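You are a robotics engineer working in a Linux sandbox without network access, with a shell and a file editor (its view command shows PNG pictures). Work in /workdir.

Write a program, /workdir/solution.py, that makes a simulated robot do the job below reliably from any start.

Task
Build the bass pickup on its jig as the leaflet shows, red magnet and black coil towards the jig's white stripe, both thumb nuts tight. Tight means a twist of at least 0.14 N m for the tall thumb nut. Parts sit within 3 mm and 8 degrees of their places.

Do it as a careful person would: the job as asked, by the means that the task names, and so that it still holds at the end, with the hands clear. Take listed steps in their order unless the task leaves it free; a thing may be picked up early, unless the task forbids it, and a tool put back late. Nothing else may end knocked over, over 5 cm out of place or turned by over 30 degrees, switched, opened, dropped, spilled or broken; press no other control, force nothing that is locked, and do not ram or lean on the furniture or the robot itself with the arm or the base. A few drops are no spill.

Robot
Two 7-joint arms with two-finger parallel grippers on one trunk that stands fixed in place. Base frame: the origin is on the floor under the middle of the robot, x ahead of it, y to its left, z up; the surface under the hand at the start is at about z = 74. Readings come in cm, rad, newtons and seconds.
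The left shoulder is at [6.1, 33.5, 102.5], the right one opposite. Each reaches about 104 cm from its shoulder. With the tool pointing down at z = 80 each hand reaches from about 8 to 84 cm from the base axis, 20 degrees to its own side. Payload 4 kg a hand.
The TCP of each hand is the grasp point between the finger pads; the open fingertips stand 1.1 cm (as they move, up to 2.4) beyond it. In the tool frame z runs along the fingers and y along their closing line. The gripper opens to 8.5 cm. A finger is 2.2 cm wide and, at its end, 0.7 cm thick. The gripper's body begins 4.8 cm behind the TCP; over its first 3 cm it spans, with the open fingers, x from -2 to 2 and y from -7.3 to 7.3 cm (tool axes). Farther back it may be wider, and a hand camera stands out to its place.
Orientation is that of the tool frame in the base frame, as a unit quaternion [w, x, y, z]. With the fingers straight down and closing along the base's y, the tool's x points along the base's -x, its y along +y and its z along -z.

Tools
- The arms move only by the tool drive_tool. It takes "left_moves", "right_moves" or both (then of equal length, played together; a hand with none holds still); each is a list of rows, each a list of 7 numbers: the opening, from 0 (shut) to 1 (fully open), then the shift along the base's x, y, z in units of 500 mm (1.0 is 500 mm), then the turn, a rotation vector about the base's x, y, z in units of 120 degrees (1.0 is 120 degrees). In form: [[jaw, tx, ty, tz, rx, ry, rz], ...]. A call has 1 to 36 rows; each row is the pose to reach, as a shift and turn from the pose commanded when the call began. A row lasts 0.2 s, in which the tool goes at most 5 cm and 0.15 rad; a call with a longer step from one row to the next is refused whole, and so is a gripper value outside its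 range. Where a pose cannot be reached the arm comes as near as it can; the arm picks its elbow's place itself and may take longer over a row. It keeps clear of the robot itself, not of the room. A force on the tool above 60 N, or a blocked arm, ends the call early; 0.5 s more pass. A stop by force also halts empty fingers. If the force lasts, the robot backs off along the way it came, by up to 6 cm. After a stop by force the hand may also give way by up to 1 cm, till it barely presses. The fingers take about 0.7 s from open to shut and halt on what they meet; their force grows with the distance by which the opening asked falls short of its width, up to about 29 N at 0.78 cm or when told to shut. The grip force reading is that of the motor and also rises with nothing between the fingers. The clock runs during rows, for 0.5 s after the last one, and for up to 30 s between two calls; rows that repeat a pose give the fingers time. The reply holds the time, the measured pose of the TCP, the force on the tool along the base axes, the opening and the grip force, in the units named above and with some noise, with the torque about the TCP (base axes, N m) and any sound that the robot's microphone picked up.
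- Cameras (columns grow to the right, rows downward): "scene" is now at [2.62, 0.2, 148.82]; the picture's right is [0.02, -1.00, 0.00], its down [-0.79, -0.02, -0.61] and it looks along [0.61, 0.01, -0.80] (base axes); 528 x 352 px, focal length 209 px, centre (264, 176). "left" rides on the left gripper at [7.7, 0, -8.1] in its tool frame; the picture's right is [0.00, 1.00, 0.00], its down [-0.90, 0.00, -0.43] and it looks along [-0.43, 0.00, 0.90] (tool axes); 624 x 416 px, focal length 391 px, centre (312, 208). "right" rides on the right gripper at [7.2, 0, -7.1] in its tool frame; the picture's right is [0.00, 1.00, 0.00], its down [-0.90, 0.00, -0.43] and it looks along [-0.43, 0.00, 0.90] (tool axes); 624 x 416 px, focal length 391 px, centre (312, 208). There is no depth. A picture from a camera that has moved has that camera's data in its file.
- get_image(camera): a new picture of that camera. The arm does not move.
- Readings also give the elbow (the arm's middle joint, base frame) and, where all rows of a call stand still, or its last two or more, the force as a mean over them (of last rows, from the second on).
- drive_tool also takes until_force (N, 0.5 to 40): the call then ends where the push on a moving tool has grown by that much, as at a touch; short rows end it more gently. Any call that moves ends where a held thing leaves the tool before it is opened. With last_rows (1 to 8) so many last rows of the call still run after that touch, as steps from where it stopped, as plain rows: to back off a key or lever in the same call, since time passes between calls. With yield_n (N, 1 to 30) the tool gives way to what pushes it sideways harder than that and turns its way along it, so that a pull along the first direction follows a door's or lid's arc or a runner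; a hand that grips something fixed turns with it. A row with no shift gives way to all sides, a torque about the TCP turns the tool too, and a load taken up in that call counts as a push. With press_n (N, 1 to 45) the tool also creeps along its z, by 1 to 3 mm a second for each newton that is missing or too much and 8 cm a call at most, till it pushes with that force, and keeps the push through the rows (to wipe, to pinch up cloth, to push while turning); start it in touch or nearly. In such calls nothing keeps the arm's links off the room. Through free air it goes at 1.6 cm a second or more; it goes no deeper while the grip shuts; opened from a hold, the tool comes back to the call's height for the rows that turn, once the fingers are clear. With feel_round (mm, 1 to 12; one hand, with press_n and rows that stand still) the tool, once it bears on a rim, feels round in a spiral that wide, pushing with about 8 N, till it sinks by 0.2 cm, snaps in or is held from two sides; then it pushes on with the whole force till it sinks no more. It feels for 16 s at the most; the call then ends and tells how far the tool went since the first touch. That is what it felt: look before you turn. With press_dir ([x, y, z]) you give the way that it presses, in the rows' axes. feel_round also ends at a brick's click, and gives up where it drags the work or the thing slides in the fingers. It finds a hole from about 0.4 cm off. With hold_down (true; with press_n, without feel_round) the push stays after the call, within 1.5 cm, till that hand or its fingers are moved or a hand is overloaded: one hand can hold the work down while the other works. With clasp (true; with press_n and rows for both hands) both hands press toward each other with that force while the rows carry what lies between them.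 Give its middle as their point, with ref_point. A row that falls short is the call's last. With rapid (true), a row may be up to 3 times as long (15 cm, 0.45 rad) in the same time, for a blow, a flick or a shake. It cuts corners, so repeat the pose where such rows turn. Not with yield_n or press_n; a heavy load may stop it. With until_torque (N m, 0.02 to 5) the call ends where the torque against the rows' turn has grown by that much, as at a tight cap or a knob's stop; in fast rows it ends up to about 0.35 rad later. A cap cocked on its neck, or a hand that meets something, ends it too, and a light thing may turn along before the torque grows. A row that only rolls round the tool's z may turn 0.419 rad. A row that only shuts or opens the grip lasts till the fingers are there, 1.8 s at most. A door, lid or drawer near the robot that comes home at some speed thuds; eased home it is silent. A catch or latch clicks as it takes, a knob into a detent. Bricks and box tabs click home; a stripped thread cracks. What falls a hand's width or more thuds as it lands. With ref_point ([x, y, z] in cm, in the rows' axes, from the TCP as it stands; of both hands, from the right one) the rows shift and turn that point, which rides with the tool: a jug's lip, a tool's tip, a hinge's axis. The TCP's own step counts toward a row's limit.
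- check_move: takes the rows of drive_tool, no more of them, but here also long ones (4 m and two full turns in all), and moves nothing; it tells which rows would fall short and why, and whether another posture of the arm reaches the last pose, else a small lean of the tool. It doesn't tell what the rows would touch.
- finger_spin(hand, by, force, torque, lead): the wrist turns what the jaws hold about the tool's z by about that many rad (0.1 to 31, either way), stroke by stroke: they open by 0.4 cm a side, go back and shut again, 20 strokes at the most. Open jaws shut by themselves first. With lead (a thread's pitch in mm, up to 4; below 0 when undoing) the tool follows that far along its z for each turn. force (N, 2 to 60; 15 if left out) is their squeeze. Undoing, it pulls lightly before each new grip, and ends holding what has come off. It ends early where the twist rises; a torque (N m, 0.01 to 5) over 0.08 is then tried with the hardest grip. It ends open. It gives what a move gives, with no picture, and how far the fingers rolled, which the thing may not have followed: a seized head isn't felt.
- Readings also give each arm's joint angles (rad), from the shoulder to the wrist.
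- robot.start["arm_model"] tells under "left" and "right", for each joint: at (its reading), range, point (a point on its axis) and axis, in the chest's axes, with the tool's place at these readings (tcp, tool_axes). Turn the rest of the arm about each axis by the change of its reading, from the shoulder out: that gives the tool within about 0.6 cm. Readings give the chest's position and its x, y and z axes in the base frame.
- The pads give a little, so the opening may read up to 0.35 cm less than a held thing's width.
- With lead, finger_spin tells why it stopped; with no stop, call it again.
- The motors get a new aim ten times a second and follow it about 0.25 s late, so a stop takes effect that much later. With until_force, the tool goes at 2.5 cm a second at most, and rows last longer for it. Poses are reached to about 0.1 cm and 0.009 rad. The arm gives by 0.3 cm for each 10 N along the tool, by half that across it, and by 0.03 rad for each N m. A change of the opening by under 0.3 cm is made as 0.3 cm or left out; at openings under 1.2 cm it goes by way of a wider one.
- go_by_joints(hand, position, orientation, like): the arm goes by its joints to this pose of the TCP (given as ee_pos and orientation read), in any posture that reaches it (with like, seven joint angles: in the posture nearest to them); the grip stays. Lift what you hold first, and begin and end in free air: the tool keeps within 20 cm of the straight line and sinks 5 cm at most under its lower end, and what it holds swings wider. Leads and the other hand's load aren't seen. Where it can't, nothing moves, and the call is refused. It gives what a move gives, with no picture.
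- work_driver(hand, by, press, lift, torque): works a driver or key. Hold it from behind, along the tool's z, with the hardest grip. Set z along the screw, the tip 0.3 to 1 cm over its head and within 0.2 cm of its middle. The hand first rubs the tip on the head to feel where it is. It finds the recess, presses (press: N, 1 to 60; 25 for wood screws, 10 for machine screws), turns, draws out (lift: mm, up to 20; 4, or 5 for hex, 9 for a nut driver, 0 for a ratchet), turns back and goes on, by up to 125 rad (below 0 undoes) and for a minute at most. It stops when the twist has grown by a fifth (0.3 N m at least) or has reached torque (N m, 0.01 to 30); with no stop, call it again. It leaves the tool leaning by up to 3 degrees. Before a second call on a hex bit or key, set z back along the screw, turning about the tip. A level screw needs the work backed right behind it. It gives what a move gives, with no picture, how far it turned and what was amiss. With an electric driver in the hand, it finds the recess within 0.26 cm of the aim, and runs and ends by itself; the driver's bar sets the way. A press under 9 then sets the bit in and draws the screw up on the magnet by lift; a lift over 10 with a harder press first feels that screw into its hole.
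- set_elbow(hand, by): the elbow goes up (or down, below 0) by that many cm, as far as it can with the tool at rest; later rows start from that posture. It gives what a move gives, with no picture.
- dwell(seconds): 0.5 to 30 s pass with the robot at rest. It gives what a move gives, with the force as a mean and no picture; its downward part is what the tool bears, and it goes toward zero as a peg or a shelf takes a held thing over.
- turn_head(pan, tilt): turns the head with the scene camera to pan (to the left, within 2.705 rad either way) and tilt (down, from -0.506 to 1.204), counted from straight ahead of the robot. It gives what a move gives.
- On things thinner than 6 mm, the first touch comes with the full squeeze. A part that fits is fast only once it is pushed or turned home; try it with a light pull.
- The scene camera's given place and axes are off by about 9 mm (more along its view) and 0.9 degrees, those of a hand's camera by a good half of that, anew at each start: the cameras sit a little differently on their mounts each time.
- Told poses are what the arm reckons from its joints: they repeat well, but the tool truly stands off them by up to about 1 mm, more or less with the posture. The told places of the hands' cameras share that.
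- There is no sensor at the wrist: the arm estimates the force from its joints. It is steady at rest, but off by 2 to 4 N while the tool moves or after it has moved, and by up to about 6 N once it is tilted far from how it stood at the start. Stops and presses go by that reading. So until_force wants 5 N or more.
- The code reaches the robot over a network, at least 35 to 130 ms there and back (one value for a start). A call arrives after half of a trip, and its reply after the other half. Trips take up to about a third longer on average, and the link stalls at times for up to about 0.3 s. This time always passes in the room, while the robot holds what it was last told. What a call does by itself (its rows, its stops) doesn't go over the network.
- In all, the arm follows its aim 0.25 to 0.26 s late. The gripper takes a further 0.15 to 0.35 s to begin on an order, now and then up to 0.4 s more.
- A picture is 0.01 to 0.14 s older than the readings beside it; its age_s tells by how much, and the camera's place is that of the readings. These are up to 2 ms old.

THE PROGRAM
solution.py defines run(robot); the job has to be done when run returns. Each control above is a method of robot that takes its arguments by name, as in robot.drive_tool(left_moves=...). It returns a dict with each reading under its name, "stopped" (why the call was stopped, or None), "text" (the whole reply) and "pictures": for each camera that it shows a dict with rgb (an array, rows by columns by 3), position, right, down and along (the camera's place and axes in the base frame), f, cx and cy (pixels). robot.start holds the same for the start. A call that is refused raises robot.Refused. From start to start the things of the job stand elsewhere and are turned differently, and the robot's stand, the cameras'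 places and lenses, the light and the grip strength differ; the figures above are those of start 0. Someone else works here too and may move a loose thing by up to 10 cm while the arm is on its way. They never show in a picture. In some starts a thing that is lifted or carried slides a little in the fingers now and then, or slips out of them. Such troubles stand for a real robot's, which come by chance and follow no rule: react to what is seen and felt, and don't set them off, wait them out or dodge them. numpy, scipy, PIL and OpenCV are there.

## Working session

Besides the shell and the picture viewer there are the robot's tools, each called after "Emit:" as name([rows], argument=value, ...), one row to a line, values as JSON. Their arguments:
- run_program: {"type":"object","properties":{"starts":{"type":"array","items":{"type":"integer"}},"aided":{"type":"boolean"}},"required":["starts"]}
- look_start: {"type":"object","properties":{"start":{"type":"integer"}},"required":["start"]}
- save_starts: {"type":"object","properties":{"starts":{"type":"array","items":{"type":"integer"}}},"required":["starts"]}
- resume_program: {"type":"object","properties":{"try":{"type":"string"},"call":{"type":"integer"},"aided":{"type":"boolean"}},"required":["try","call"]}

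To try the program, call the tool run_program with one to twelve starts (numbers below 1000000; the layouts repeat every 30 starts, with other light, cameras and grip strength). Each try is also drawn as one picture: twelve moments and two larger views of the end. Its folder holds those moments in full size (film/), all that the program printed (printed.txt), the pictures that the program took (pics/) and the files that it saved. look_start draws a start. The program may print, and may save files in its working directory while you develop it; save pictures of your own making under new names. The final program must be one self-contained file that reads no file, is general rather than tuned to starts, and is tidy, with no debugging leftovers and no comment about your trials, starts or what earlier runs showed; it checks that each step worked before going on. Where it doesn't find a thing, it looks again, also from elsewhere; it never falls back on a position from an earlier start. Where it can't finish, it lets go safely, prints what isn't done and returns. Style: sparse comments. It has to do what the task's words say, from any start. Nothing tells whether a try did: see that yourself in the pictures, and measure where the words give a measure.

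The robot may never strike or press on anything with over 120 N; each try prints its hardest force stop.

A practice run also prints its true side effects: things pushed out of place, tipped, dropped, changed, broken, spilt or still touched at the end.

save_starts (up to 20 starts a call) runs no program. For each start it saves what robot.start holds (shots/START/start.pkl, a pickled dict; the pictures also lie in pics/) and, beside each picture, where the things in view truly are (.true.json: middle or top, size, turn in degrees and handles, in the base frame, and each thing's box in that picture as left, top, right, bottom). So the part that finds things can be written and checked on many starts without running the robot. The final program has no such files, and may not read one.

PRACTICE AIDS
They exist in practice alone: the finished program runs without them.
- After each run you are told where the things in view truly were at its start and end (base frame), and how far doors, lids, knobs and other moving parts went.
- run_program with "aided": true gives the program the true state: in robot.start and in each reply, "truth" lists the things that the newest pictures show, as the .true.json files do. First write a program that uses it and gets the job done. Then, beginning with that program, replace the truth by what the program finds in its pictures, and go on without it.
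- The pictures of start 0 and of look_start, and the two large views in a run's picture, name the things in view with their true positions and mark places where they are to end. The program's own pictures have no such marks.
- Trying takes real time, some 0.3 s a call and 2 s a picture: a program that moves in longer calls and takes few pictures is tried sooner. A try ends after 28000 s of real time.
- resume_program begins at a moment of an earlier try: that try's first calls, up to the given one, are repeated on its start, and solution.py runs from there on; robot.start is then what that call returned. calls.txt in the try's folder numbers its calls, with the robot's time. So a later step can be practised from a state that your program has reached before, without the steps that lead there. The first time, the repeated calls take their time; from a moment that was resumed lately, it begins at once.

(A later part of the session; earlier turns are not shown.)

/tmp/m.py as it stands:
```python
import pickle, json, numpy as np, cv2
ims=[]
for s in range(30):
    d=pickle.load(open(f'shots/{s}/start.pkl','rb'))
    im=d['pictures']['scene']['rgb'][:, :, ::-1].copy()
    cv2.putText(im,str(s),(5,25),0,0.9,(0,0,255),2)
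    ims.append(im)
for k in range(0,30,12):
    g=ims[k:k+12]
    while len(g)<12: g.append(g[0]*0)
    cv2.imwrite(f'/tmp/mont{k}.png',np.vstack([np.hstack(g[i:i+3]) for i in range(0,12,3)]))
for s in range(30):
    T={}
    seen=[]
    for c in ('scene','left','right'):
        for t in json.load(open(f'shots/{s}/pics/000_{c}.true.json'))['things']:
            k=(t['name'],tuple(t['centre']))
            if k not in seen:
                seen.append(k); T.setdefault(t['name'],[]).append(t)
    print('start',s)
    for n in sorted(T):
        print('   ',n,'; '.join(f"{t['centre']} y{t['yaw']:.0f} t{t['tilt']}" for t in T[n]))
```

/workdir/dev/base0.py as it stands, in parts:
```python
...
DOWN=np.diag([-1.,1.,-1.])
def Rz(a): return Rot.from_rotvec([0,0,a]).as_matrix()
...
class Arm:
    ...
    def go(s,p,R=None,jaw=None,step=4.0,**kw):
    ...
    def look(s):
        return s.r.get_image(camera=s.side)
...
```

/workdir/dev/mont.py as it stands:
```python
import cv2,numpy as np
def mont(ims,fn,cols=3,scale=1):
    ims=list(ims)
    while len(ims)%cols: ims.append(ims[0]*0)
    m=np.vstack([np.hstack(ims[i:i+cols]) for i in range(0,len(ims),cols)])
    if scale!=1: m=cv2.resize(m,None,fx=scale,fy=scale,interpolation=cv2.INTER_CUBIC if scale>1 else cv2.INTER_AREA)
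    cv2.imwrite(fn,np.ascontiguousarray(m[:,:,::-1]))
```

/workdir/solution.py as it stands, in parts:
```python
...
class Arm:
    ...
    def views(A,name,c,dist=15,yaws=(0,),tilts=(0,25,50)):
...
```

View /tmp/a.png

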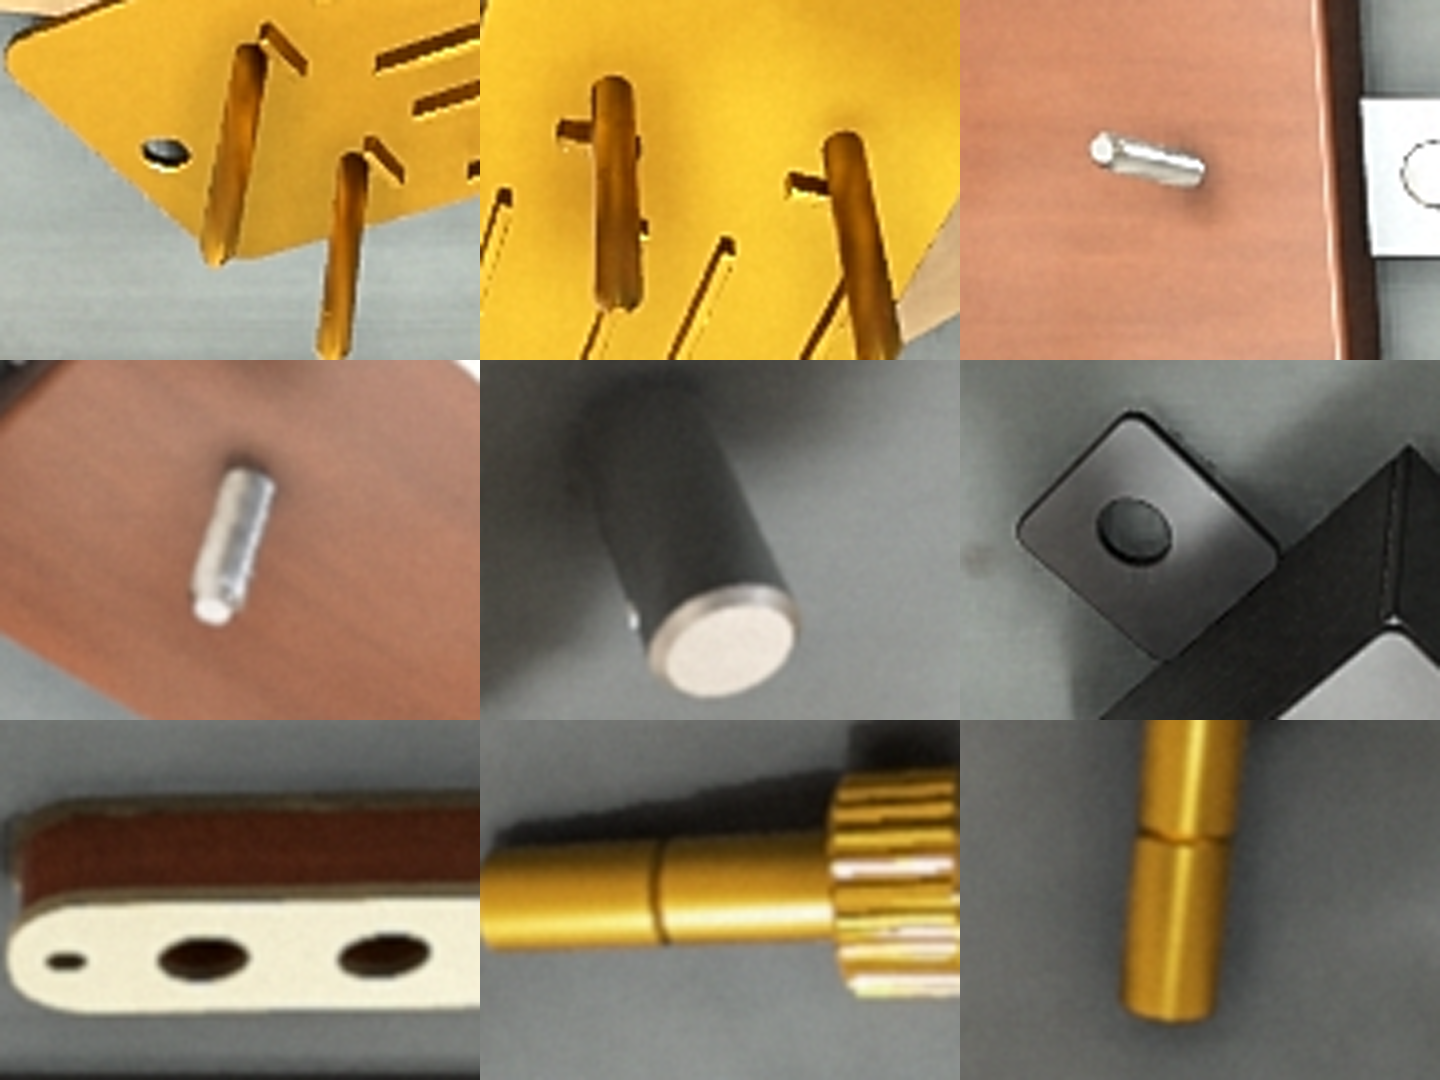

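```bash
cd /workdir
cat > dev/p1_geom.py <<'E'
"""Builds the bass pickup on its jig. Lengths are in cm, poses are 4 x 4 matrices."""
import itertools

import cv2
import numpy as np
from scipy import ndimage
from scipy.spatial.transform import Rotation

X, Y, Z = np.eye(3)
SIDES = ("left", "right")


# ---------------------------------------------------------------- geometry

def unit(v):
    v = np.asarray(v, float)
    return v / (np.linalg.norm(v, axis=-1, keepdims=True) + 1e-12)


def turn(vector):
    return cv2.Rodrigues(np.asarray(vector, float))[0]


def turn_of(rotation):
    return Rotation.from_matrix(rotation[:3, :3]).as_rotvec()


def pose(position=(0, 0, 0), rotation=None):
    t = np.eye(4)
    t[:3, 3] = position
    if rotation is not None:
        t[:3, :3] = rotation
    return t


def flat(x, y, z, yaw=0.0):
    return pose((x, y, z), turn(yaw * Z))


def inv(t):
    return pose(-t[:3, :3].T @ t[:3, 3], t[:3, :3].T)


def apply(t, points):
    return np.asarray(points, float) @ t[:3, :3].T + t[:3, 3]


def shifted(t, by):
    return pose(t[:3, 3] + by, t[:3, :3])


def nudged(t, step):
    """The pose moved by step[:3] and turned about its own origin by step[3:]."""
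    return pose(t[:3, 3] + step[:3], turn(step[3:]) @ t[:3, :3])


def difference(a, b):
    """The step that takes b to a."""
    return np.r_[a[:3, 3] - b[:3, 3], turn_of(a[:3, :3] @ b[:3, :3].T)]


def yaw_of(t):
    return np.arctan2(t[1, 0], t[0, 0])


def wrap(angle, period=2 * np.pi):
    return (angle + period / 2) % period - period / 2


def angle_between(a, b):
    return np.arccos(np.clip(unit(a) @ unit(b), -1, 1))


def frame(z_axis, x_hint):
    z = unit(z_axis)
    y = unit(np.cross(z, x_hint))
    return np.column_stack([np.cross(y, z), y, z])


def spread(length, step):
    count = max(1, int(length / step + 0.513))
    return (np.arange(count) + 0.5) / count


def outline(length, width, radius, step):
    """Points round a rectangle with rounded corners, and their tangents."""
    points, tangents = [], []
    half = np.array([length / 2 - radius, width / 2 - radius, 0])
    for k, sign in enumerate([(1, 1, 0), (-1, 1, 0), (-1, -1, 0), (1, -1, 0)]):
        corner = half * sign
        if radius > 0.1:
            for a in (k + spread(max(radius * np.pi / 2, 2 * step), step)) * np.pi / 2:
                points.append(corner + radius * np.array([np.cos(a), np.sin(a), 0]))
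                tangents.append([-np.sin(a), np.cos(a), 0])
        out, along = (Y, -X, -Y, X)[k], (-X, -Y, X, Y)[k]
        run = 2 * half[k % 2]
        if run > 0.05:
            for s in spread(run, step):
                points.append(corner + radius * out + s * run * along)
                tangents.append(along)
    return np.array(points), np.array(tangents, float)


class Shape:
    """A rigid thing: the edges that a camera sees, and convex solids."""

    def __init__(self, step=0.3):
        self.step = step
        self.points, self.tangents = np.zeros((0, 3)), np.zeros((0, 3))
        self.rods = []
        self.solids = []

    def edge(self, points, tangents):
        self.points = np.vstack([self.points, points])
        self.tangents = np.vstack([self.tangents, np.broadcast_to(tangents, np.shape(points))])
        return self

    def line(self, a, b):
        a, b = np.array(a, float), np.array(b, float)
        return self.edge(a + spread(np.linalg.norm(b - a), self.step)[:, None] * (b - a), unit(b - a))

    def rim(self, length, width, radius, z, at=(0, 0)):
        points, tangents = outline(length, width, radius, self.step * (0.6 if length < 2.5 else 1))
        return self.edge(points + (*at, z), tangents)

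    def ring(self, diameter, z, at=(0, 0)):
        return self.rim(diameter, diameter, diameter / 2, z, at)

    def solid(self, length, width, radius, low, high, at=(0, 0)):
        a = np.arange(0, 16, 1 if radius > 0.3 else 2 if radius > 0.1 else 4) * np.pi / 8
        normals = np.column_stack([np.cos(a), np.sin(a), 0 * a])
        reach = np.abs(normals) @ (length / 2 - radius, width / 2 - radius, 0) + radius + normals @ (*at, 0)
        centre = np.array([*at, (low + high) / 2])
        self.solids.append((np.vstack([normals, Z, -Z]), np.r_[reach, high, -low], centre,
                            np.linalg.norm([length, width, high - low]) / 2))
        return self

    def block(self, length, width, radius, low, high, at=(0, 0)):
        self.solid(length, width, radius, low, high, at)
        self.rim(length, width, radius, low, at).rim(length, width, radius, high, at)
        if radius <= 0.1 and high - low > 0.5:
            for sx, sy in itertools.product((-0.5, 0.5), repeat=2):
                x, y = at[0] + sx * length, at[1] + sy * width
                self.line((x, y, low), (x, y, high))
        return self

    def rod(self, diameter, low, high, at=(0, 0)):
        heights = low + (high - low) * spread(high - low, self.step * 0.6)
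        self.rods.append((flat(*at, 0), diameter / 2, heights))
        return self.solid(diameter, diameter, diameter / 2, low, high, at)

    def add(self, other, t, edges=True):
        r = t[:3, :3]
        if edges:
            self.edge(apply(t, other.points), other.tangents @ r.T)
            self.rods += [(t @ place, radius, heights) for place, radius, heights in other.rods]
        self.solids += [(n @ r.T, d + n @ r.T @ t[:3, 3], apply(t, c), size) for n, d, c, size in other.solids]
        return self

    def edges(self, eye):
        """Edge points and tangents, with the outlines that rods have from this eye."""
        points, tangents = [self.points], [self.tangents]
        for place, radius, heights in self.rods:
            e = apply(inv(place), eye)
            half = np.arccos(min(1.0, radius / (np.hypot(e[0], e[1]) + 1e-9)))
            for a in np.arctan2(e[1], e[0]) + np.array([-half, half]):
                points.append(apply(place, heights[:, None] * Z + radius * np.array([np.cos(a), np.sin(a), 0])))
                tangents.append(np.tile(place[:3, 2], (len(heights), 1)))
        return np.vstack(points), np.vstack(tangents)

    def hides(self, points, eye, grow=-0.025):
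        """Which of the points lie behind a solid, seen from the eye."""
        hidden = np.zeros(len(points), bool)
        rays = eye - points
        ways = unit(rays)
        for normals, reach, centre, size in self.solids:
            near = np.flatnonzero(np.linalg.norm(np.cross(ways, eye - centre), axis=1) < size + abs(grow))
            if not len(near):
                continue
            room, rate = reach + grow - points[near] @ normals.T, rays[near] @ normals.T
            s = room / np.where(np.abs(rate) < 1e-9, 1e-9, rate)
            enter = np.where(rate <= -1e-9, s, 0).max(1).clip(0)
            leave = np.where(rate > -1e-9, s, 1).min(1).clip(None, 1)
            hidden[near] |= enter < leave
        return hidden

    def distance(self, points, within=3.0):
        """How far each point is from the solids, below 0 inside them."""
        best = np.full(len(points), within)
        middle = points.mean(0)
        radius = np.linalg.norm(points - middle, axis=1).max()
        for normals, reach, centre, size in self.solids:
            if np.linalg.norm(centre - middle) < radius + size + within:
                best = np.minimum(best, (points @ normals.T - reach).max(1))
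        return best
E
cat > dev/meas.py <<'E'
import sys,pickle
sys.path.insert(0,'/workdir/dev')
from p1_geom import *
from mont import mont
from scipy.optimize import least_squares
def quat(q): return Rotation.from_quat([q[1],q[2],q[3],q[0]]).as_matrix()
def campose(p): 
    return pose(p['position'],Rotation.from_matrix(np.column_stack([p['right'],p['down'],p['along']])).as_matrix())
def toolpose(r,h): return pose(r[h+'_ee_pos'],quat(r[h+'_orientation']))
o=pickle.load(open('/workdir/runs/006_start1/parts.pkl','rb'))
if __name__=='__main__':
  for r in o[::3]:
    h=list(r['pictures'])[0]
    m=inv(toolpose(r['read'],h))@campose(r['pictures'][h]); print(h,m[:3,3].round(3),turn_of(m).round(4))
  d=pickle.load(open('/workdir/shots/1/start.pkl','rb'))
  for h in SIDES:
    m=inv(toolpose(d,h))@campose(d['pictures'][h]); print(h,m[:3,3].round(3),turn_of(m).round(4))
E
python3 dev/meas.py
```

```text
left [ 7.811 -0.078 -8.013] [-0.3493 -0.3485  1.5431]
left [ 7.773 -0.163 -8.039] [-0.3511 -0.3499  1.5433]
left [ 7.727 -0.064 -7.997] [-0.3477 -0.3484  1.5439]
left [ 7.664 -0.176 -8.064] [-0.3506 -0.3493  1.5429]
left [ 7.773 -0.123 -7.972] [-0.351  -0.3496  1.5433]
right [ 7.754 -0.087 -7.989] [-0.3498 -0.3512  1.5416]
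right [ 7.781  0.018 -8.047] [-0.3477 -0.3506  1.5432]
right [ 7.734 -0.042 -8.023] [-0.3484 -0.3495  1.5429]
right [ 7.82  -0.    -7.981] [-0.3498 -0.351   1.5431]
right [ 7.735 -0.054 -8.018] [-0.3497 -0.3509  1.5436]
right [ 7.742 -0.063 -8.007] [-0.3492 -0.351   1.5427]
right [ 7.812  0.015 -8.024] [-0.3488 -0.3497  1.5426]
right [ 7.741 -0.083 -8.053] [-0.349  -0.3487  1.5417]
right [ 7.741 -0.058 -8.023] [-0.349  -0.3511  1.5416]
left [ 7.8  -0.07 -8.07] [-0.3495 -0.3493  1.5414]
right [ 7.724 -0.079 -7.996] [-0.3478 -0.3494  1.5413]
```

```bash
cd /workdir; cat dev/base0.py > solution.py; cat >> solution.py <<'E'
def run(robot):
    L=Arm(robot,'left'); Rr=Arm(robot,'right')
    out=[]
    def show(A,tag,r=None):
        r=r or A.last; h=A.side
        print(tag,r['time'],r[h+'_ee_pos'],r[h+'_orientation'],r[h+'_force'],r[h+'_finger_gap'],r[h+'_gripper_force'],r['stopped'])
    def snap(A,name):
        A.last=robot.dwell(seconds=0.5)
        r2=A.look(); r2['name']=name; r2['read']=A.last; out.append(r2)
    def rel(A,d,n=1,hold=0,**kw):
        rows=[[A.jaw,*[float(x)*k/n/50 for x in d],0,0,0] for k in range(1,n+1)]
        A.last=robot.drive_tool(**{A.side+'_moves':rows+[rows[-1]]*hold},**kw)
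    L.go([45,40,105])
    A=Rr
    A.go([40,-32,85],DOWN); show(A,'arrive')
    for k in range(3): A.last=robot.dwell(seconds=0.5); show(A,'dwell')
    print(A.last['text'])
    for d in [(.02,0,0),(.02,0,0),(.05,0,0),(-.05,0,0),(0,.05,0),(0,-.05,0),(0,0,-.05),(0,0,-2),(0,0,2)]:
        rel(A,d); show(A,d); A.last=robot.dwell(seconds=0.5); show(A,'   dwell')
    for j in (1,0.6,0.3,0.15,0):
        A.jaw=j; rel(A,(0,0,0),1,3); show(A,'jaw %s'%j); snap(A,'jaw')
    for j in (0,0.15,0.3,0.6,1):
        A.jaw=j; A.go([40,-32,77.2],DOWN); rel(A,(0,0,0),1,2)
        rel(A,(0,0,-2.6),26,until_force=6); show(A,'touch %s'%j); A.last=robot.dwell(seconds=0.5); show(A,'   dwell')
        if j==0: print(A.last['text'])
        rel(A,(0,0,3),2)
    c=np.array([55.5,-11,75.5])
    for A in (Rr,L):
        A.go([55,-11,92],DOWN)
        sg=1 if A is Rr else -1
        for yaw,t,dist in [(0,25,22),(0,5,20),(0,45,20),(45,25,18),(90,25,20),(90,5,24),(90,45,20),(135,25,20),(180,25,20),(90,25,30),(0,25,30)]:
            t=np.radians(t); Q=Rz(np.radians(yaw*sg)); d=Q@np.array([np.sin(t),0,-np.cos(t)])
            p,R=campose(A.side,c-d*dist,c,Q@np.array([1,0,0.3]))
            A.go(p,R); snap(A,'cal'); print(A.side,yaw,p.round(1),A.last[A.side+'_ee_pos'],A.last[A.side+'_joint angles'])
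        A.go([45,-40*sg,100],DOWN)
    pickle.dump(out,open('cal.pkl','wb'))
E
```

```text
(no output)
```

Emit:
run_program(starts=[1])

```text
start 1: the program ran to its end; ended at 150 s after 133 calls; force stops 0; side effects: none; picture: runs/007_start1/film.png
truly, at the start (base frame, cm): brass base plate middle [67.1, 9.8, 76.4], turned 114.0 degrees; red bar magnet middle [63.6, 22.2, 74.5], turned -25.0 degrees; black coil middle [70.1, -38.0, 75.5], turned 84.0 degrees; pole piece middle [48.8, -22.0, 75.2], turned 113.0 degrees; pole piece middle [45.1, -17.5, 75.2], turned -12.0 degrees; pole piece middle [55.8, -51.0, 75.2], turned -52.0 degrees; pole piece middle [75.4, -43.5, 75.2], turned -112.0 degrees; blue bar magnet middle [68.8, -2.7, 74.5], turned -2.0 degrees; cream coil middle [69.1, -18.1, 74.7], turned 90.0 degrees; pole piece middle [38.6, -0.3, 75.2], turned 113.0 degrees; pole piece middle [65.1, -13.4, 75.2], turned 121.0 degrees; pole piece middle [62.5, -31.3, 76.0], turned -87.0 degrees; pole piece middle [73.5, -21.2, 75.2], turned 165.0 degrees; pickup cover middle [42.6, 13.4, 76.2], turned -140.0 degrees; tall thumb nut middle [39.2, -14.0, 74.8], turned -59.0 degrees; tall thumb nut middle [47.2, -5.9, 74.8], turned 73.0 degrees
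truly, at the end (base frame, cm): brass base plate middle [67.1, 9.8, 76.4], turned 114.0 degrees; red bar magnet middle [63.6, 22.2, 74.5], turned -25.0 degrees; black coil middle [70.1, -38.0, 75.5], turned 84.0 degrees; pole piece middle [48.8, -22.0, 75.2], turned 113.0 degrees; pole piece middle [45.1, -17.5, 75.2], turned -12.0 degrees; pole piece middle [55.8, -51.0, 75.2], turned -52.0 degrees; pole piece middle [75.4, -43.5, 75.2], turned -112.0 degrees; blue bar magnet middle [68.8, -2.7, 74.5], turned -2.0 degrees; cream coil middle [69.1, -18.1, 74.7], turned 90.0 degrees; pole piece middle [65.1, -13.4, 75.2], turned 121.0 degrees; pole piece middle [62.5, -31.3, 76.0], turned -87.0 degrees; pole piece middle [73.5, -21.2, 75.2], turned 165.0 degrees; pickup cover middle [42.6, 13.4, 76.2], turned -140.0 degrees; tall thumb nut middle [39.2, -14.0, 74.8], turned -59.0 degrees; tall thumb nut middle [47.2, -5.9, 74.8], turned 73.0 degrees; red cage nut middle [55.4, 51.2, 91.0], turned -90.0 degrees
2.2] 8.47 0.1 stopped in row 25 (right hand): the force on the tool changed by as much as was asked; the commanded pose now lies on the row's line, as far along as the tool got
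   dwell 75.6 [39.99, -32.02, 75.08] [0.002, -0.001, 1.0, 0.0] [0.2, -2.4, 2.1] 8.47 0.6 None
right 0 [ 53.3 -11.   88.3] [53.27, -10.96, 88.33] [0.998, 0.862, 1.072, 1.492, -0.775, 1.267, -2.969]
right 0 [ 58.  -11.   86.2] [58.04, -11.02, 86.23] [0.675, 1.216, 1.194, 0.834, -1.037, 1.904, -3.054]
right 0 [ 50.5 -11.   85.3] [50.47, -10.98, 85.34] [1.393, 1.016, 1.464, 1.963, -1.253, 0.986, -2.602]
right 45 [ 55.2 -11.3  84.6] [55.26, -11.4, 84.62] [1.002, 1.026, 1.213, 1.466, -0.962, 1.333, -2.072]
right 90 [ 55.5 -12.3  86.5] [55.46, -12.26, 86.49] [0.951, 0.918, 1.08, 1.466, -0.822, 1.255, -1.354]
right 90 [55.5 -8.8 90.2] [55.43, -8.89, 90.25] [1.089, 1.07, 1.213, 1.136, -0.609, 1.518, -1.663]
right 90 [ 55.5 -16.   85.3] [55.58, -15.95, 85.3] [0.66, 0.834, 0.909, 1.628, -1.051, 1.234, -0.962]
right 135 [ 56.4 -11.9  86.5] [56.39, -12.01, 86.42] [0.876, 0.867, 0.918, 1.429, -0.707, 1.19, -0.654]
right 180 [ 56.8 -11.   86.5] [56.85, -10.95, 86.43] [0.801, 0.82, 0.735, 1.398, -0.569, 1.129, 0.01]
right 90 [ 55.5 -16.6  95.5] [55.48, -16.59, 95.55] [0.918, 0.792, 1.168, 1.391, -0.714, 1.417, -1.332]
right 0 [ 49.9 -11.   95.5] [49.95, -10.96, 95.55] [1.18, 0.955, 1.55, 1.503, -0.953, 1.602, -2.817]
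left 0 [ 53.8 -11.   87.3] [53.83, -10.95, 87.28] [0.524, 1.052, -0.651, 0.84, 0.557, 1.393, 2.143]
left 0 [ 58.1 -11.   85.1] [56.36, -10.97, 85.99] [0.641, 1.37, -0.651, 0.07, 0.501, 1.887, 2.423]
left 0 [ 51.3 -11.   84.6] [51.23, -11.07, 84.47] [0.653, 0.862, -0.461, 1.36, 0.805, 0.92, 1.726]
left 45 [ 55.5 -11.   83.6] [55.56, -10.97, 83.57] [0.49, 1.152, -0.766, 0.799, 0.696, 1.389, 2.906]
left 90 [ 55.5 -10.2  85.4] [55.48, -10.6, 84.49] [0.408, 1.452, -1.758, 0.796, 1.618, 1.799, 3.056]
left 90 [ 55.5 -13.3  89.1] [55.48, -10.6, 84.49] [0.408, 1.452, -1.758, 0.796, 1.618, 1.799, 3.056]
left 90 [55.5 -6.8 84.6] [55.52, -10.39, 84.42] [0.387, 1.475, -1.812, 0.843, 1.662, 1.806, 3.054]
left 135 [ 56.1 -10.4  85.4] [55.52, -10.39, 84.41] [0.387, 1.475, -1.812, 0.843, 1.662, 1.806, 3.054]
left 180 [ 56.3 -11.   85.4] [55.52, -10.39, 84.41] [0.387, 1.475, -1.812, 0.843, 1.662, 1.806, 3.054]
left 90 [55.5 -5.9 94.5] [55.53, -10.3, 84.51] [0.384, 1.473, -1.812, 0.846, 1.66, 1.808, 3.061]
left 0 [ 50.4 -11.   94.5] [50.37, -10.98, 94.57] [0.41, 1.227, -1.602, 0.85, 1.316, 1.817, 1.843]
```

```bash
cd /workdir; head -75 runs/007_start1/printed.txt | cut -c1-170 | grep -v '^left_\|^chest\|^head'
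```

```text
arrive 4.1 [39.9, -32.03, 84.99] [0.002, 0.001, 1.0, 0.0] [-0.2, -1.9, 1.2] 8.53 0.1 None
dwell 5.2 [39.99, -32.05, 85.01] [0.001, 0.001, 1.0, 0.0] [0.3, -1.7, 0.8] 8.53 0.1 None
dwell 6.2 [39.99, -32.05, 85.01] [0.001, 0.001, 1.0, 0.0] [0.4, -2.0, 0.9] 8.53 0.0 None
dwell 7.2 [39.99, -32.05, 85.01] [0.001, 0.001, 1.0, 0.0] [0.1, -2.0, 0.7] 8.53 0.0 None
time: 7.2
right_ee_pos: [39.99, -32.05, 85.01]
right_orientation: [0.001, 0.001, 1.0, 0.0]
right_force: [0.1, -2.0, 0.7]
right_mean force: [0.24, -1.87, 0.86]
right_torque: [-0.02, 0.07, 0.18]
right_finger_gap: 8.53
right_gripper_force: 0.0
right_joint angles: [0.843, 0.618, 1.178, 2.166, -0.771, 0.874, -2.328]
right_elbow: [23.19, -15.11, 136.49]
(0.02, 0, 0) 8.0 [39.99, -32.05, 85.01] [0.001, 0.001, 1.0, 0.0] [0.3, -1.9, 1.0] 8.53 0.0 None
   dwell 9.0 [39.99, -32.05, 85.01] [0.001, 0.001, 1.0, 0.0] [0.0, -1.9, 1.1] 8.53 0.1 None
(0.02, 0, 0) 9.8 [39.99, -32.05, 85.01] [0.001, 0.001, 1.0, 0.0] [0.3, -1.7, 1.0] 8.53 0.0 None
   dwell 10.8 [39.99, -32.05, 85.01] [0.001, 0.001, 1.0, 0.0] [0.2, -1.9, 1.0] 8.53 0.0 None
(0.05, 0, 0) 11.6 [40.08, -32.08, 85.0] [0.0, 0.001, 1.0, 0.0] [-0.5, -2.1, 0.7] 8.53 0.1 None
   dwell 12.6 [40.08, -32.08, 85.0] [0.001, 0.001, 1.0, 0.0] [-0.6, -1.8, 0.7] 8.53 0.2 None
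(-0.05, 0, 0) 13.4 [40.08, -32.08, 85.0] [0.001, 0.001, 1.0, 0.0] [-0.5, -1.9, 0.6] 8.53 0.0 None
   dwell 14.4 [40.08, -32.08, 85.0] [0.001, 0.001, 1.0, 0.0] [-0.6, -2.0, 0.7] 8.53 0.1 None
(0, 0.05, 0) 15.2 [40.09, -31.95, 85.03] [0.001, 0.001, 1.0, 0.0] [0.1, -2.2, 1.0] 8.53 0.1 None
   dwell 16.2 [40.09, -31.97, 85.02] [0.001, 0.001, 1.0, 0.0] [0.2, -2.0, 0.7] 8.53 0.1 None
(0, -0.05, 0) 17.0 [40.08, -32.08, 85.01] [0.001, 0.001, 1.0, 0.0] [-0.1, -1.8, 0.8] 8.53 0.0 None
   dwell 18.0 [40.08, -32.07, 85.01] [0.001, 0.001, 1.0, 0.0] [0.0, -1.7, 0.7] 8.53 0.0 None
(0, 0, -0.05) 18.8 [40.07, -32.06, 84.89] [0.0, 0.001, 1.0, 0.0] [-0.1, -1.1, 0.7] 8.53 0.1 None
   dwell 19.8 [40.07, -32.06, 84.91] [0.001, 0.001, 1.0, 0.0] [-0.2, -1.1, 1.0] 8.53 0.1 None
(0, 0, -2) 20.6 [40.01, -32.05, 82.92] [0.0, 0.001, 1.0, 0.0] [-0.2, -2.0, 0.5] 8.53 0.2 None
   dwell 21.6 [40.01, -32.05, 82.92] [0.001, 0.001, 1.0, 0.0] [-0.1, -2.2, 0.8] 8.53 0.0 None
(0, 0, 2) 22.4 [40.03, -32.05, 84.92] [0.001, 0.0, 1.0, 0.0] [-0.5, -1.3, 0.1] 8.53 0.0 None
   dwell 23.4 [40.02, -32.06, 84.88] [0.001, 0.001, 1.0, 0.0] [-0.5, -1.4, 0.3] 8.53 0.2 None
jaw 1 24.8 [40.02, -32.06, 84.89] [0.001, 0.001, 1.0, 0.0] [-0.5, -1.6, 0.2] 8.53 0.1 None
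jaw 0.6 27.8 [40.02, -32.06, 84.89] [0.001, 0.001, 1.0, 0.0] [-0.5, -1.4, 0.2] 5.13 0.2 None
jaw 0.3 30.9 [40.02, -32.06, 84.89] [0.001, 0.001, 1.0, 0.0] [-0.5, -1.5, 0.2] 2.52 0.1 None
jaw 0.15 33.7 [40.02, -32.06, 84.89] [0.001, 0.001, 1.0, 0.0] [-0.3, -1.5, 0.2] 1.33 0.1 None
jaw 0 36.6 [40.02, -32.06, 84.89] [0.001, 0.001, 1.0, 0.0] [-0.5, -1.6, 0.4] 0.0 31.9 None
touch 0 42.9 [39.98, -31.97, 76.36] [-0.002, 0.0, 1.0, 0.0] [-0.8, -2.2, 1.8] 0.0 31.4 stopped in row 12 (right hand): the force on the tool changed by as much as was ask
   dwell 43.9 [39.99, -31.97, 76.36] [-0.003, 0.0, 1.0, 0.0] [-0.6, -2.3, 1.5] 0.0 31.3 None
time: 43.9
right_ee_pos: [39.99, -31.97, 76.36]
right_orientation: [-0.003, 0.0, 1.0, 0.0]
right_force: [-0.6, -2.3, 1.5]
right_mean force: [-0.61, -2.18, 1.74]
right_torque: [0.11, 0.02, 0.09]
right_finger_gap: 0.0
right_gripper_force: 31.3
right_joint angles: [0.672, 0.789, 0.935, 2.231, -1.084, 0.702, -2.086]
right_elbow: [30.21, -14.81, 131.72]
touch 0.15 49.8 [40.01, -31.97, 76.44] [-0.002, 0.0, 1.0, 0.0] [0.2, -1.6, 0.4] 1.29 0.1 stopped in row 10 (right hand): the force on the tool changed by as much as was a
   dwell 50.8 [40.01, -31.97, 76.44] [-0.002, 0.0, 1.0, 0.0] [0.0, -1.8, 0.3] 1.29 0.0 None
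```

```bash
cd /workdir; grep -A1 '^touch' runs/007_start1/printed.txt | cut -c1-100 | tail -12
cat > dev/p2_fit.py <<'E'


# ---------------------------------------------------------------- fitting shapes to pictures

class View:
    """One picture of a hand's camera. The camera's mount belongs to the hand and is refined there."""

    def __init__(self, hand, picture, tool, gap):
        self.hand, self.tool, self.gap = hand, tool, gap
        self.rgb = np.ascontiguousarray(picture["rgb"])
        self.f, self.centre = picture["f"], np.array([picture["cx"], picture["cy"]]) - 0.5
        self.size = np.array(self.rgb.shape[1::-1])
        self.fingers = fingers(gap)
        self.held = None
        self._slopes = None

    @property
    def camera(self):
        return self.tool @ self.hand.mount

    def pixels(self, points):
        c = apply(inv(self.camera), points)
        return self.f * c[..., :2] / np.maximum(c[..., 2:], 0.1) + self.centre

    def rays(self, pixels):
        p = (np.asarray(pixels, float) - self.centre) / self.f
        return np.concatenate([p, np.ones_like(p[..., :1])], -1) @ self.camera[:3, :3].T

    def on_plane(self, pixels, z):
        eye, rays = self.camera[:3, 3], self.rays(pixels)
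        return eye + rays * (z - eye[2]) / np.minimum(rays[..., 2:], -1e-3)

    def shows(self, points, margin=4, grow=0.08):
        uv = self.pixels(points)
        inside = ((uv > margin) & (uv < self.size - 1 - margin)).all(1)
        local, eye = apply(inv(self.tool), points), self.hand.mount[:3, 3]
        inside &= ~self.fingers.hides(local, eye, grow)
        if self.held is not None:
            inside &= ~self.held.hides(local, eye, grow)
        return inside

    def slopes(self):
        if self._slopes is None:
            image = cv2.GaussianBlur(self.rgb.astype(np.float32), (0, 0), 0.6)
            light = cv2.GaussianBlur(image.max(2), (0, 0), 3)[..., None] + 40
            self._slopes = [(cv2.Scharr(image, -1, *d) / (32 * light)).astype(np.float16) for d in ((1, 0), (0, 1))]
        return self._slopes

    def profile(self, uv, normal, reach):
        """The strength of edges that cross each normal, at whole pixels within reach."""
        steps = np.arange(-reach - 1, reach + 2)
        at = uv[:, None] + steps[:, None] * normal[:, None]
        low = np.maximum(at.min((0, 1)).astype(int) - 1, 0)
        high = np.maximum(at.max((0, 1)).astype(int) + 3, low + 2)
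        at = (at - low).astype(np.float32)
        gx, gy = (cv2.remap(g[low[1]:high[1], low[0]:high[0]].astype(np.float32), at, None, cv2.INTER_LINEAR)
                  for g in self.slopes())
        nx, ny = normal[:, 0, None, None], normal[:, 1, None, None]
        across, along = np.linalg.norm(gx * nx + gy * ny, axis=2), np.linalg.norm(gy * nx - gx * ny, axis=2)
        return across, along


def edge_samples(view, shape, t, screen=None):
    """The visible edge points of a shape at pose t, and their normals in the picture."""
    eye = view.camera[:3, 3]
    local_eye = apply(inv(t), eye)
    local, tangents = shape.edges(local_eye)
    points = apply(t, local)
    uv = view.pixels(points)
    run = (view.pixels(points + 0.01 * tangents @ t[:3, :3].T) - uv) * np.linalg.norm(points - eye, axis=1)[:, None]
    front = ~shape.hides(local, local_eye) & (np.linalg.norm(run, axis=1) > 0.002 * view.f)
    keep = front & view.shows(points)
    if screen is not None and keep.any():
        keep[keep] = ~screen.hides(points[keep], eye, 0.03)
    normal = unit(run[keep])[:, ::-1] * (1, -1)
    return points[keep], uv[keep], normal, keep.sum() / max(front.sum(), 1)


def match_edges(view, uv, normal, sigma):
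    """For each sample the offset to its likely edge, and the belief that it has one."""
    reach = int(np.ceil(2.5 * sigma + 1))
    across, along = view.profile(uv, normal, reach)
    a, b, c = across[:, :-2], across[:, 1:-1], across[:, 2:]
    peak = (b > a) & (b >= c)
    offset = np.arange(-reach, reach + 1) + np.where(peak, 0.5 * (a - c) / np.minimum(a - 2 * b + c, -1e-9), 0)
    strength = np.maximum(b - 1.2 * along[:, 1:-1] - 0.008, 0) * peak
    weight = strength / (strength + 0.03) * np.exp(-0.5 * (offset / sigma) ** 2)
    total = weight.sum(1)
    return (weight * offset).sum(1) / (total + 1e-9), total / (total + 0.15), weight.max(1)


def pixel_gradient(view, points, normal):
    """How each sample moves along its normal, in pixels, as its point moves in the room."""
    camera = view.camera
    c = apply(inv(camera), points)
    g = np.column_stack([normal, -(normal * c[:, :2]).sum(1) / c[:, 2]]) * view.f / c[:, 2:]
    return g @ camera[:3, :3].T


class Fit:
    def __init__(self, t, score, seen, covariance):
        self.pose, self.score, self.seen, self.covariance = t, score, seen, covariance


COARSE, MEDIUM, FINE = (9, 7, 5, 4, 3, 2, 1.5, 1, 1, 0.8), (4, 3, 2, 1.5, 1, 1, 0.8), (2, 1.5, 1, 0.8, 0.8)


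def fit(shape, start, views, doubt, sigmas=MEDIUM, screen=None, prior=None):
    """Moves a shape till its edges lie on those of the views.

    doubt holds the six standard deviations of the prior pose (or is its 6 x 6 covariance).
    """
    t, prior = start, start if prior is None else prior
    stiffness = np.linalg.inv(doubt) if np.ndim(doubt) == 2 else np.diag(1 / np.square(doubt))
    for sigma in (*sigmas, None):
        h, g = stiffness.copy(), stiffness @ difference(prior, t)
        quality, seen = [], 0.0
        for view in views:
            points, uv, normal, share = edge_samples(view, shape, t, screen)
            if len(points) < 4:
                continue
            offset, belief, best = match_edges(view, uv, normal, sigma or 1.0)
            gradient = pixel_gradient(view, points, normal)
            jacobian = np.hstack([gradient, np.cross(points - t[:3, 3], gradient)])
            weight = belief / (0.8 + 0.5 * (sigma or 1.0)) ** 2
            h += jacobian.T @ (jacobian * weight[:, None])
            g += jacobian.T @ (weight * offset)
            quality.append(best)
            seen += share
        if sigma:
            t = nudged(t, np.linalg.solve(h, g))
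    return Fit(t, np.concatenate(quality).mean() if quality else 0.0, seen, np.linalg.inv(h))
E
cat > dev/dbg.py <<'E'
import sys,pickle,glob,json,time
sys.path.insert(0,'/workdir/dev')
from mont import mont
import numpy as np, cv2
def load(*names):
    g={}
    for n in names: exec(compile(open(f'/workdir/dev/{n}.py').read(),n+'.py','exec'),g)
    return g
def overlay(G,view,items,scale=2,crop=None,screen=None):
    """items: (shape,pose)"""
    im=cv2.resize(view.rgb,None,fx=scale,fy=scale,interpolation=cv2.INTER_CUBIC)
    allp=[]
    for shape,t in items:
        p,uv,n,_=G['edge_samples'](view,shape,t,screen)
        if len(p)==0: continue
        off,bel,best=G['match_edges'](view,uv,n,1.0)
        for u,b in zip(uv,best):
            cv2.circle(im,tuple(int(round(((x+0.5)*scale-0.5)*16)) for x in u),14,(0,255,0) if b>0.3 else (255,0,255),-1,cv2.LINE_AA,4)
        allp.append(uv)
    if crop:
        c=(np.vstack(allp).min(0)+np.vstack(allp).max(0))/2*scale if allp else np.array(im.shape[1::-1])/2
        im=cv2.getRectSubPix(im,crop,(float(int(c[0])),float(int(c[1]))))
    return im
E
cat > dev/meas.py <<'E'
from dbg import *
G=load('p1_geom','p2_fit'); globals().update({k:v for k,v in G.items() if not k.startswith('__')})
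G['fingers']=lambda gap: Shape().solid(2.6,3.5,0,-6,1.2,(0,gap/2+1.7)).solid(2.6,3.5,0,-6,1.2,(0,-gap/2-1.7))
def quat(q): return Rotation.from_quat([q[1],q[2],q[3],q[0]]).as_matrix()
def campose(p): 
    return pose(p['position'],Rotation.from_matrix(np.column_stack([p['right'],p['down'],p['along']])).as_matrix())
def toolpose(r,h): return pose(r[h+'_ee_pos'],quat(r[h+'_orientation']))
class H: pass
def getviews():
    cal=pickle.load(open('/workdir/runs/007_start1/cal.pkl','rb'))
    o=pickle.load(open('/workdir/runs/006_start1/parts.pkl','rb'))
    hands={}
    for h in SIDES:
        ms=[inv(toolpose(r['read'],h))@campose(r['pictures'][h]) for r in cal if h in r['pictures']]
        hands[h]=H(); hands[h].told=pose(np.median([m[:3,3] for m in ms],0),Rotation.from_matrix([m[:3,:3] for m in ms]).mean().as_matrix()); hands[h].mount=hands[h].told.copy()
        print(h,hands[h].told[:3,3].round(3),np.std([m[:3,3] for m in ms],0).round(3))
    V=[]
    for r in cal+o:
        h=list(r['pictures'])[0]; p=r['pictures'][h]
        v=View(hands[h],p,campose(p)@inv(hands[h].told),r['read'][h+'_finger_gap']); v.name=r['name']; v.side=h; V.append(v)
    return hands,V
def jig(d):
    s=Shape().block(d['L'],d['W'],0,-d['H'],0,(0,d['cy']))
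    y0=d['cy']-d['W']/2
    s.line((-d['sl']/2,d['sy'],0),(d['sl']/2,d['sy'],0))
    for k in (-1,1):
        s.line((k*d['sl']/2,y0,0),(k*d['sl']/2,d['sy'],0))
        s.rod(d['sd'],0,d['sh']-0.3,(k*d['sx'],0)).ring(d['td'],d['sh'],(k*d['sx'],0))
        s.rim(d['tl'],d['tw'],0,d['tz'],(k*(d['L']/2+d['tl']/2),0)).ring(d['bd'],d['bz'],(k*d['bx'],0))
    return s
JD=dict(L=17,W=8,H=1.6,cy=0,sl=16.2,sy=-2.7,sd=.5,sh=1.6,sx=6.35,td=.35,tl=2.2,tw=2.4,tz=-1.3,bd=1.0,bz=-1.0,bx=9.6)
if __name__=='__main__':
    hands,V=getviews()
    t=flat(55.5,-11,75.6,-np.pi/2)
    ims=[]
    for v in [v for v in V if v.name=='cal'][:11:2]:
        f=fit(jig(JD),t,[v],[2,2,2,.1,.1,.1],(14,12)+COARSE+FINE); print(f.pose[:3,3].round(2),np.degrees(turn_of(f.pose)).round(2),f.score)
        ims.append(overlay(G,v,[(jig(JD),f.pose)],1.5,(700,560)))
    mont(ims,'/tmp/a.png',3,0.8)
E
cd dev; python3 meas.py
```

```text
touch 0 42.9 [39.98, -31.97, 76.36] [-0.002, 0.0, 1.0, 0.0] [-0.8, -2.2, 1.8] 0.0 31.4 stopped in ro
   dwell 43.9 [39.99, -31.97, 76.36] [-0.003, 0.0, 1.0, 0.0] [-0.6, -2.3, 1.5] 0.0 31.3 None
--
touch 0.15 49.8 [40.01, -31.97, 76.44] [-0.002, 0.0, 1.0, 0.0] [0.2, -1.6, 0.4] 1.29 0.1 stopped in 
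   dwell 50.8 [40.01, -31.97, 76.44] [-0.002, 0.0, 1.0, 0.0] [0.0, -1.8, 0.3] 1.29 0.0 None
touch 0.3 56.9 [40.03, -32.04, 76.38] [0.002, 0.0, 1.0, 0.0] [-1.0, -1.8, 2.2] 2.58 0.1 stopped in r
   dwell 57.9 [40.02, -32.02, 76.38] [0.002, 0.0, 1.0, 0.0] [-1.4, -1.5, 1.6] 2.58 0.0 None
touch 0.6 64.6 [40.04, -31.99, 76.08] [-0.003, 0.0, 1.0, 0.0] [-0.7, -1.3, 2.3] 5.07 0.0 stopped in 
   dwell 65.7 [40.05, -31.97, 76.08] [-0.003, 0.0, 1.0, 0.0] [-0.8, -1.1, 1.7] 5.07 0.1 None
touch 1 74.6 [39.99, -32.03, 75.08] [0.001, -0.001, 1.0, 0.0] [0.3, -2.4, 2.2] 8.47 0.1 stopped in r
   dwell 75.6 [39.99, -32.02, 75.08] [0.002, -0.001, 1.0, 0.0] [0.2, -2.4, 2.1] 8.47 0.6 None
left [ 7.672 -0.169 -8.059] [0.07  0.042 0.022]
right [ 7.734 -0.068 -8.031] [0.044 0.067 0.029]
[ 56.1  -11.14  75.89] [  0.68   0.28 -89.84] 0.5002349696729408
[ 55.9  -11.06  75.7 ] [ -0.34   0.1  -90.18] 0.5035761968883012
[ 56.43 -11.44  75.94] [  5.39  -3.58 -90.14] 0.6023651408932492
[ 56.6  -11.73  76.22] [  3.61   3.27 -90.85] 0.4407367867232516
[ 56.94 -11.1   75.89] [ -0.79   1.28 -90.32] 0.5749672376705417
[ 56.05 -11.12  75.89] [  0.38  -0.28 -90.16] 0.540737624851833
```

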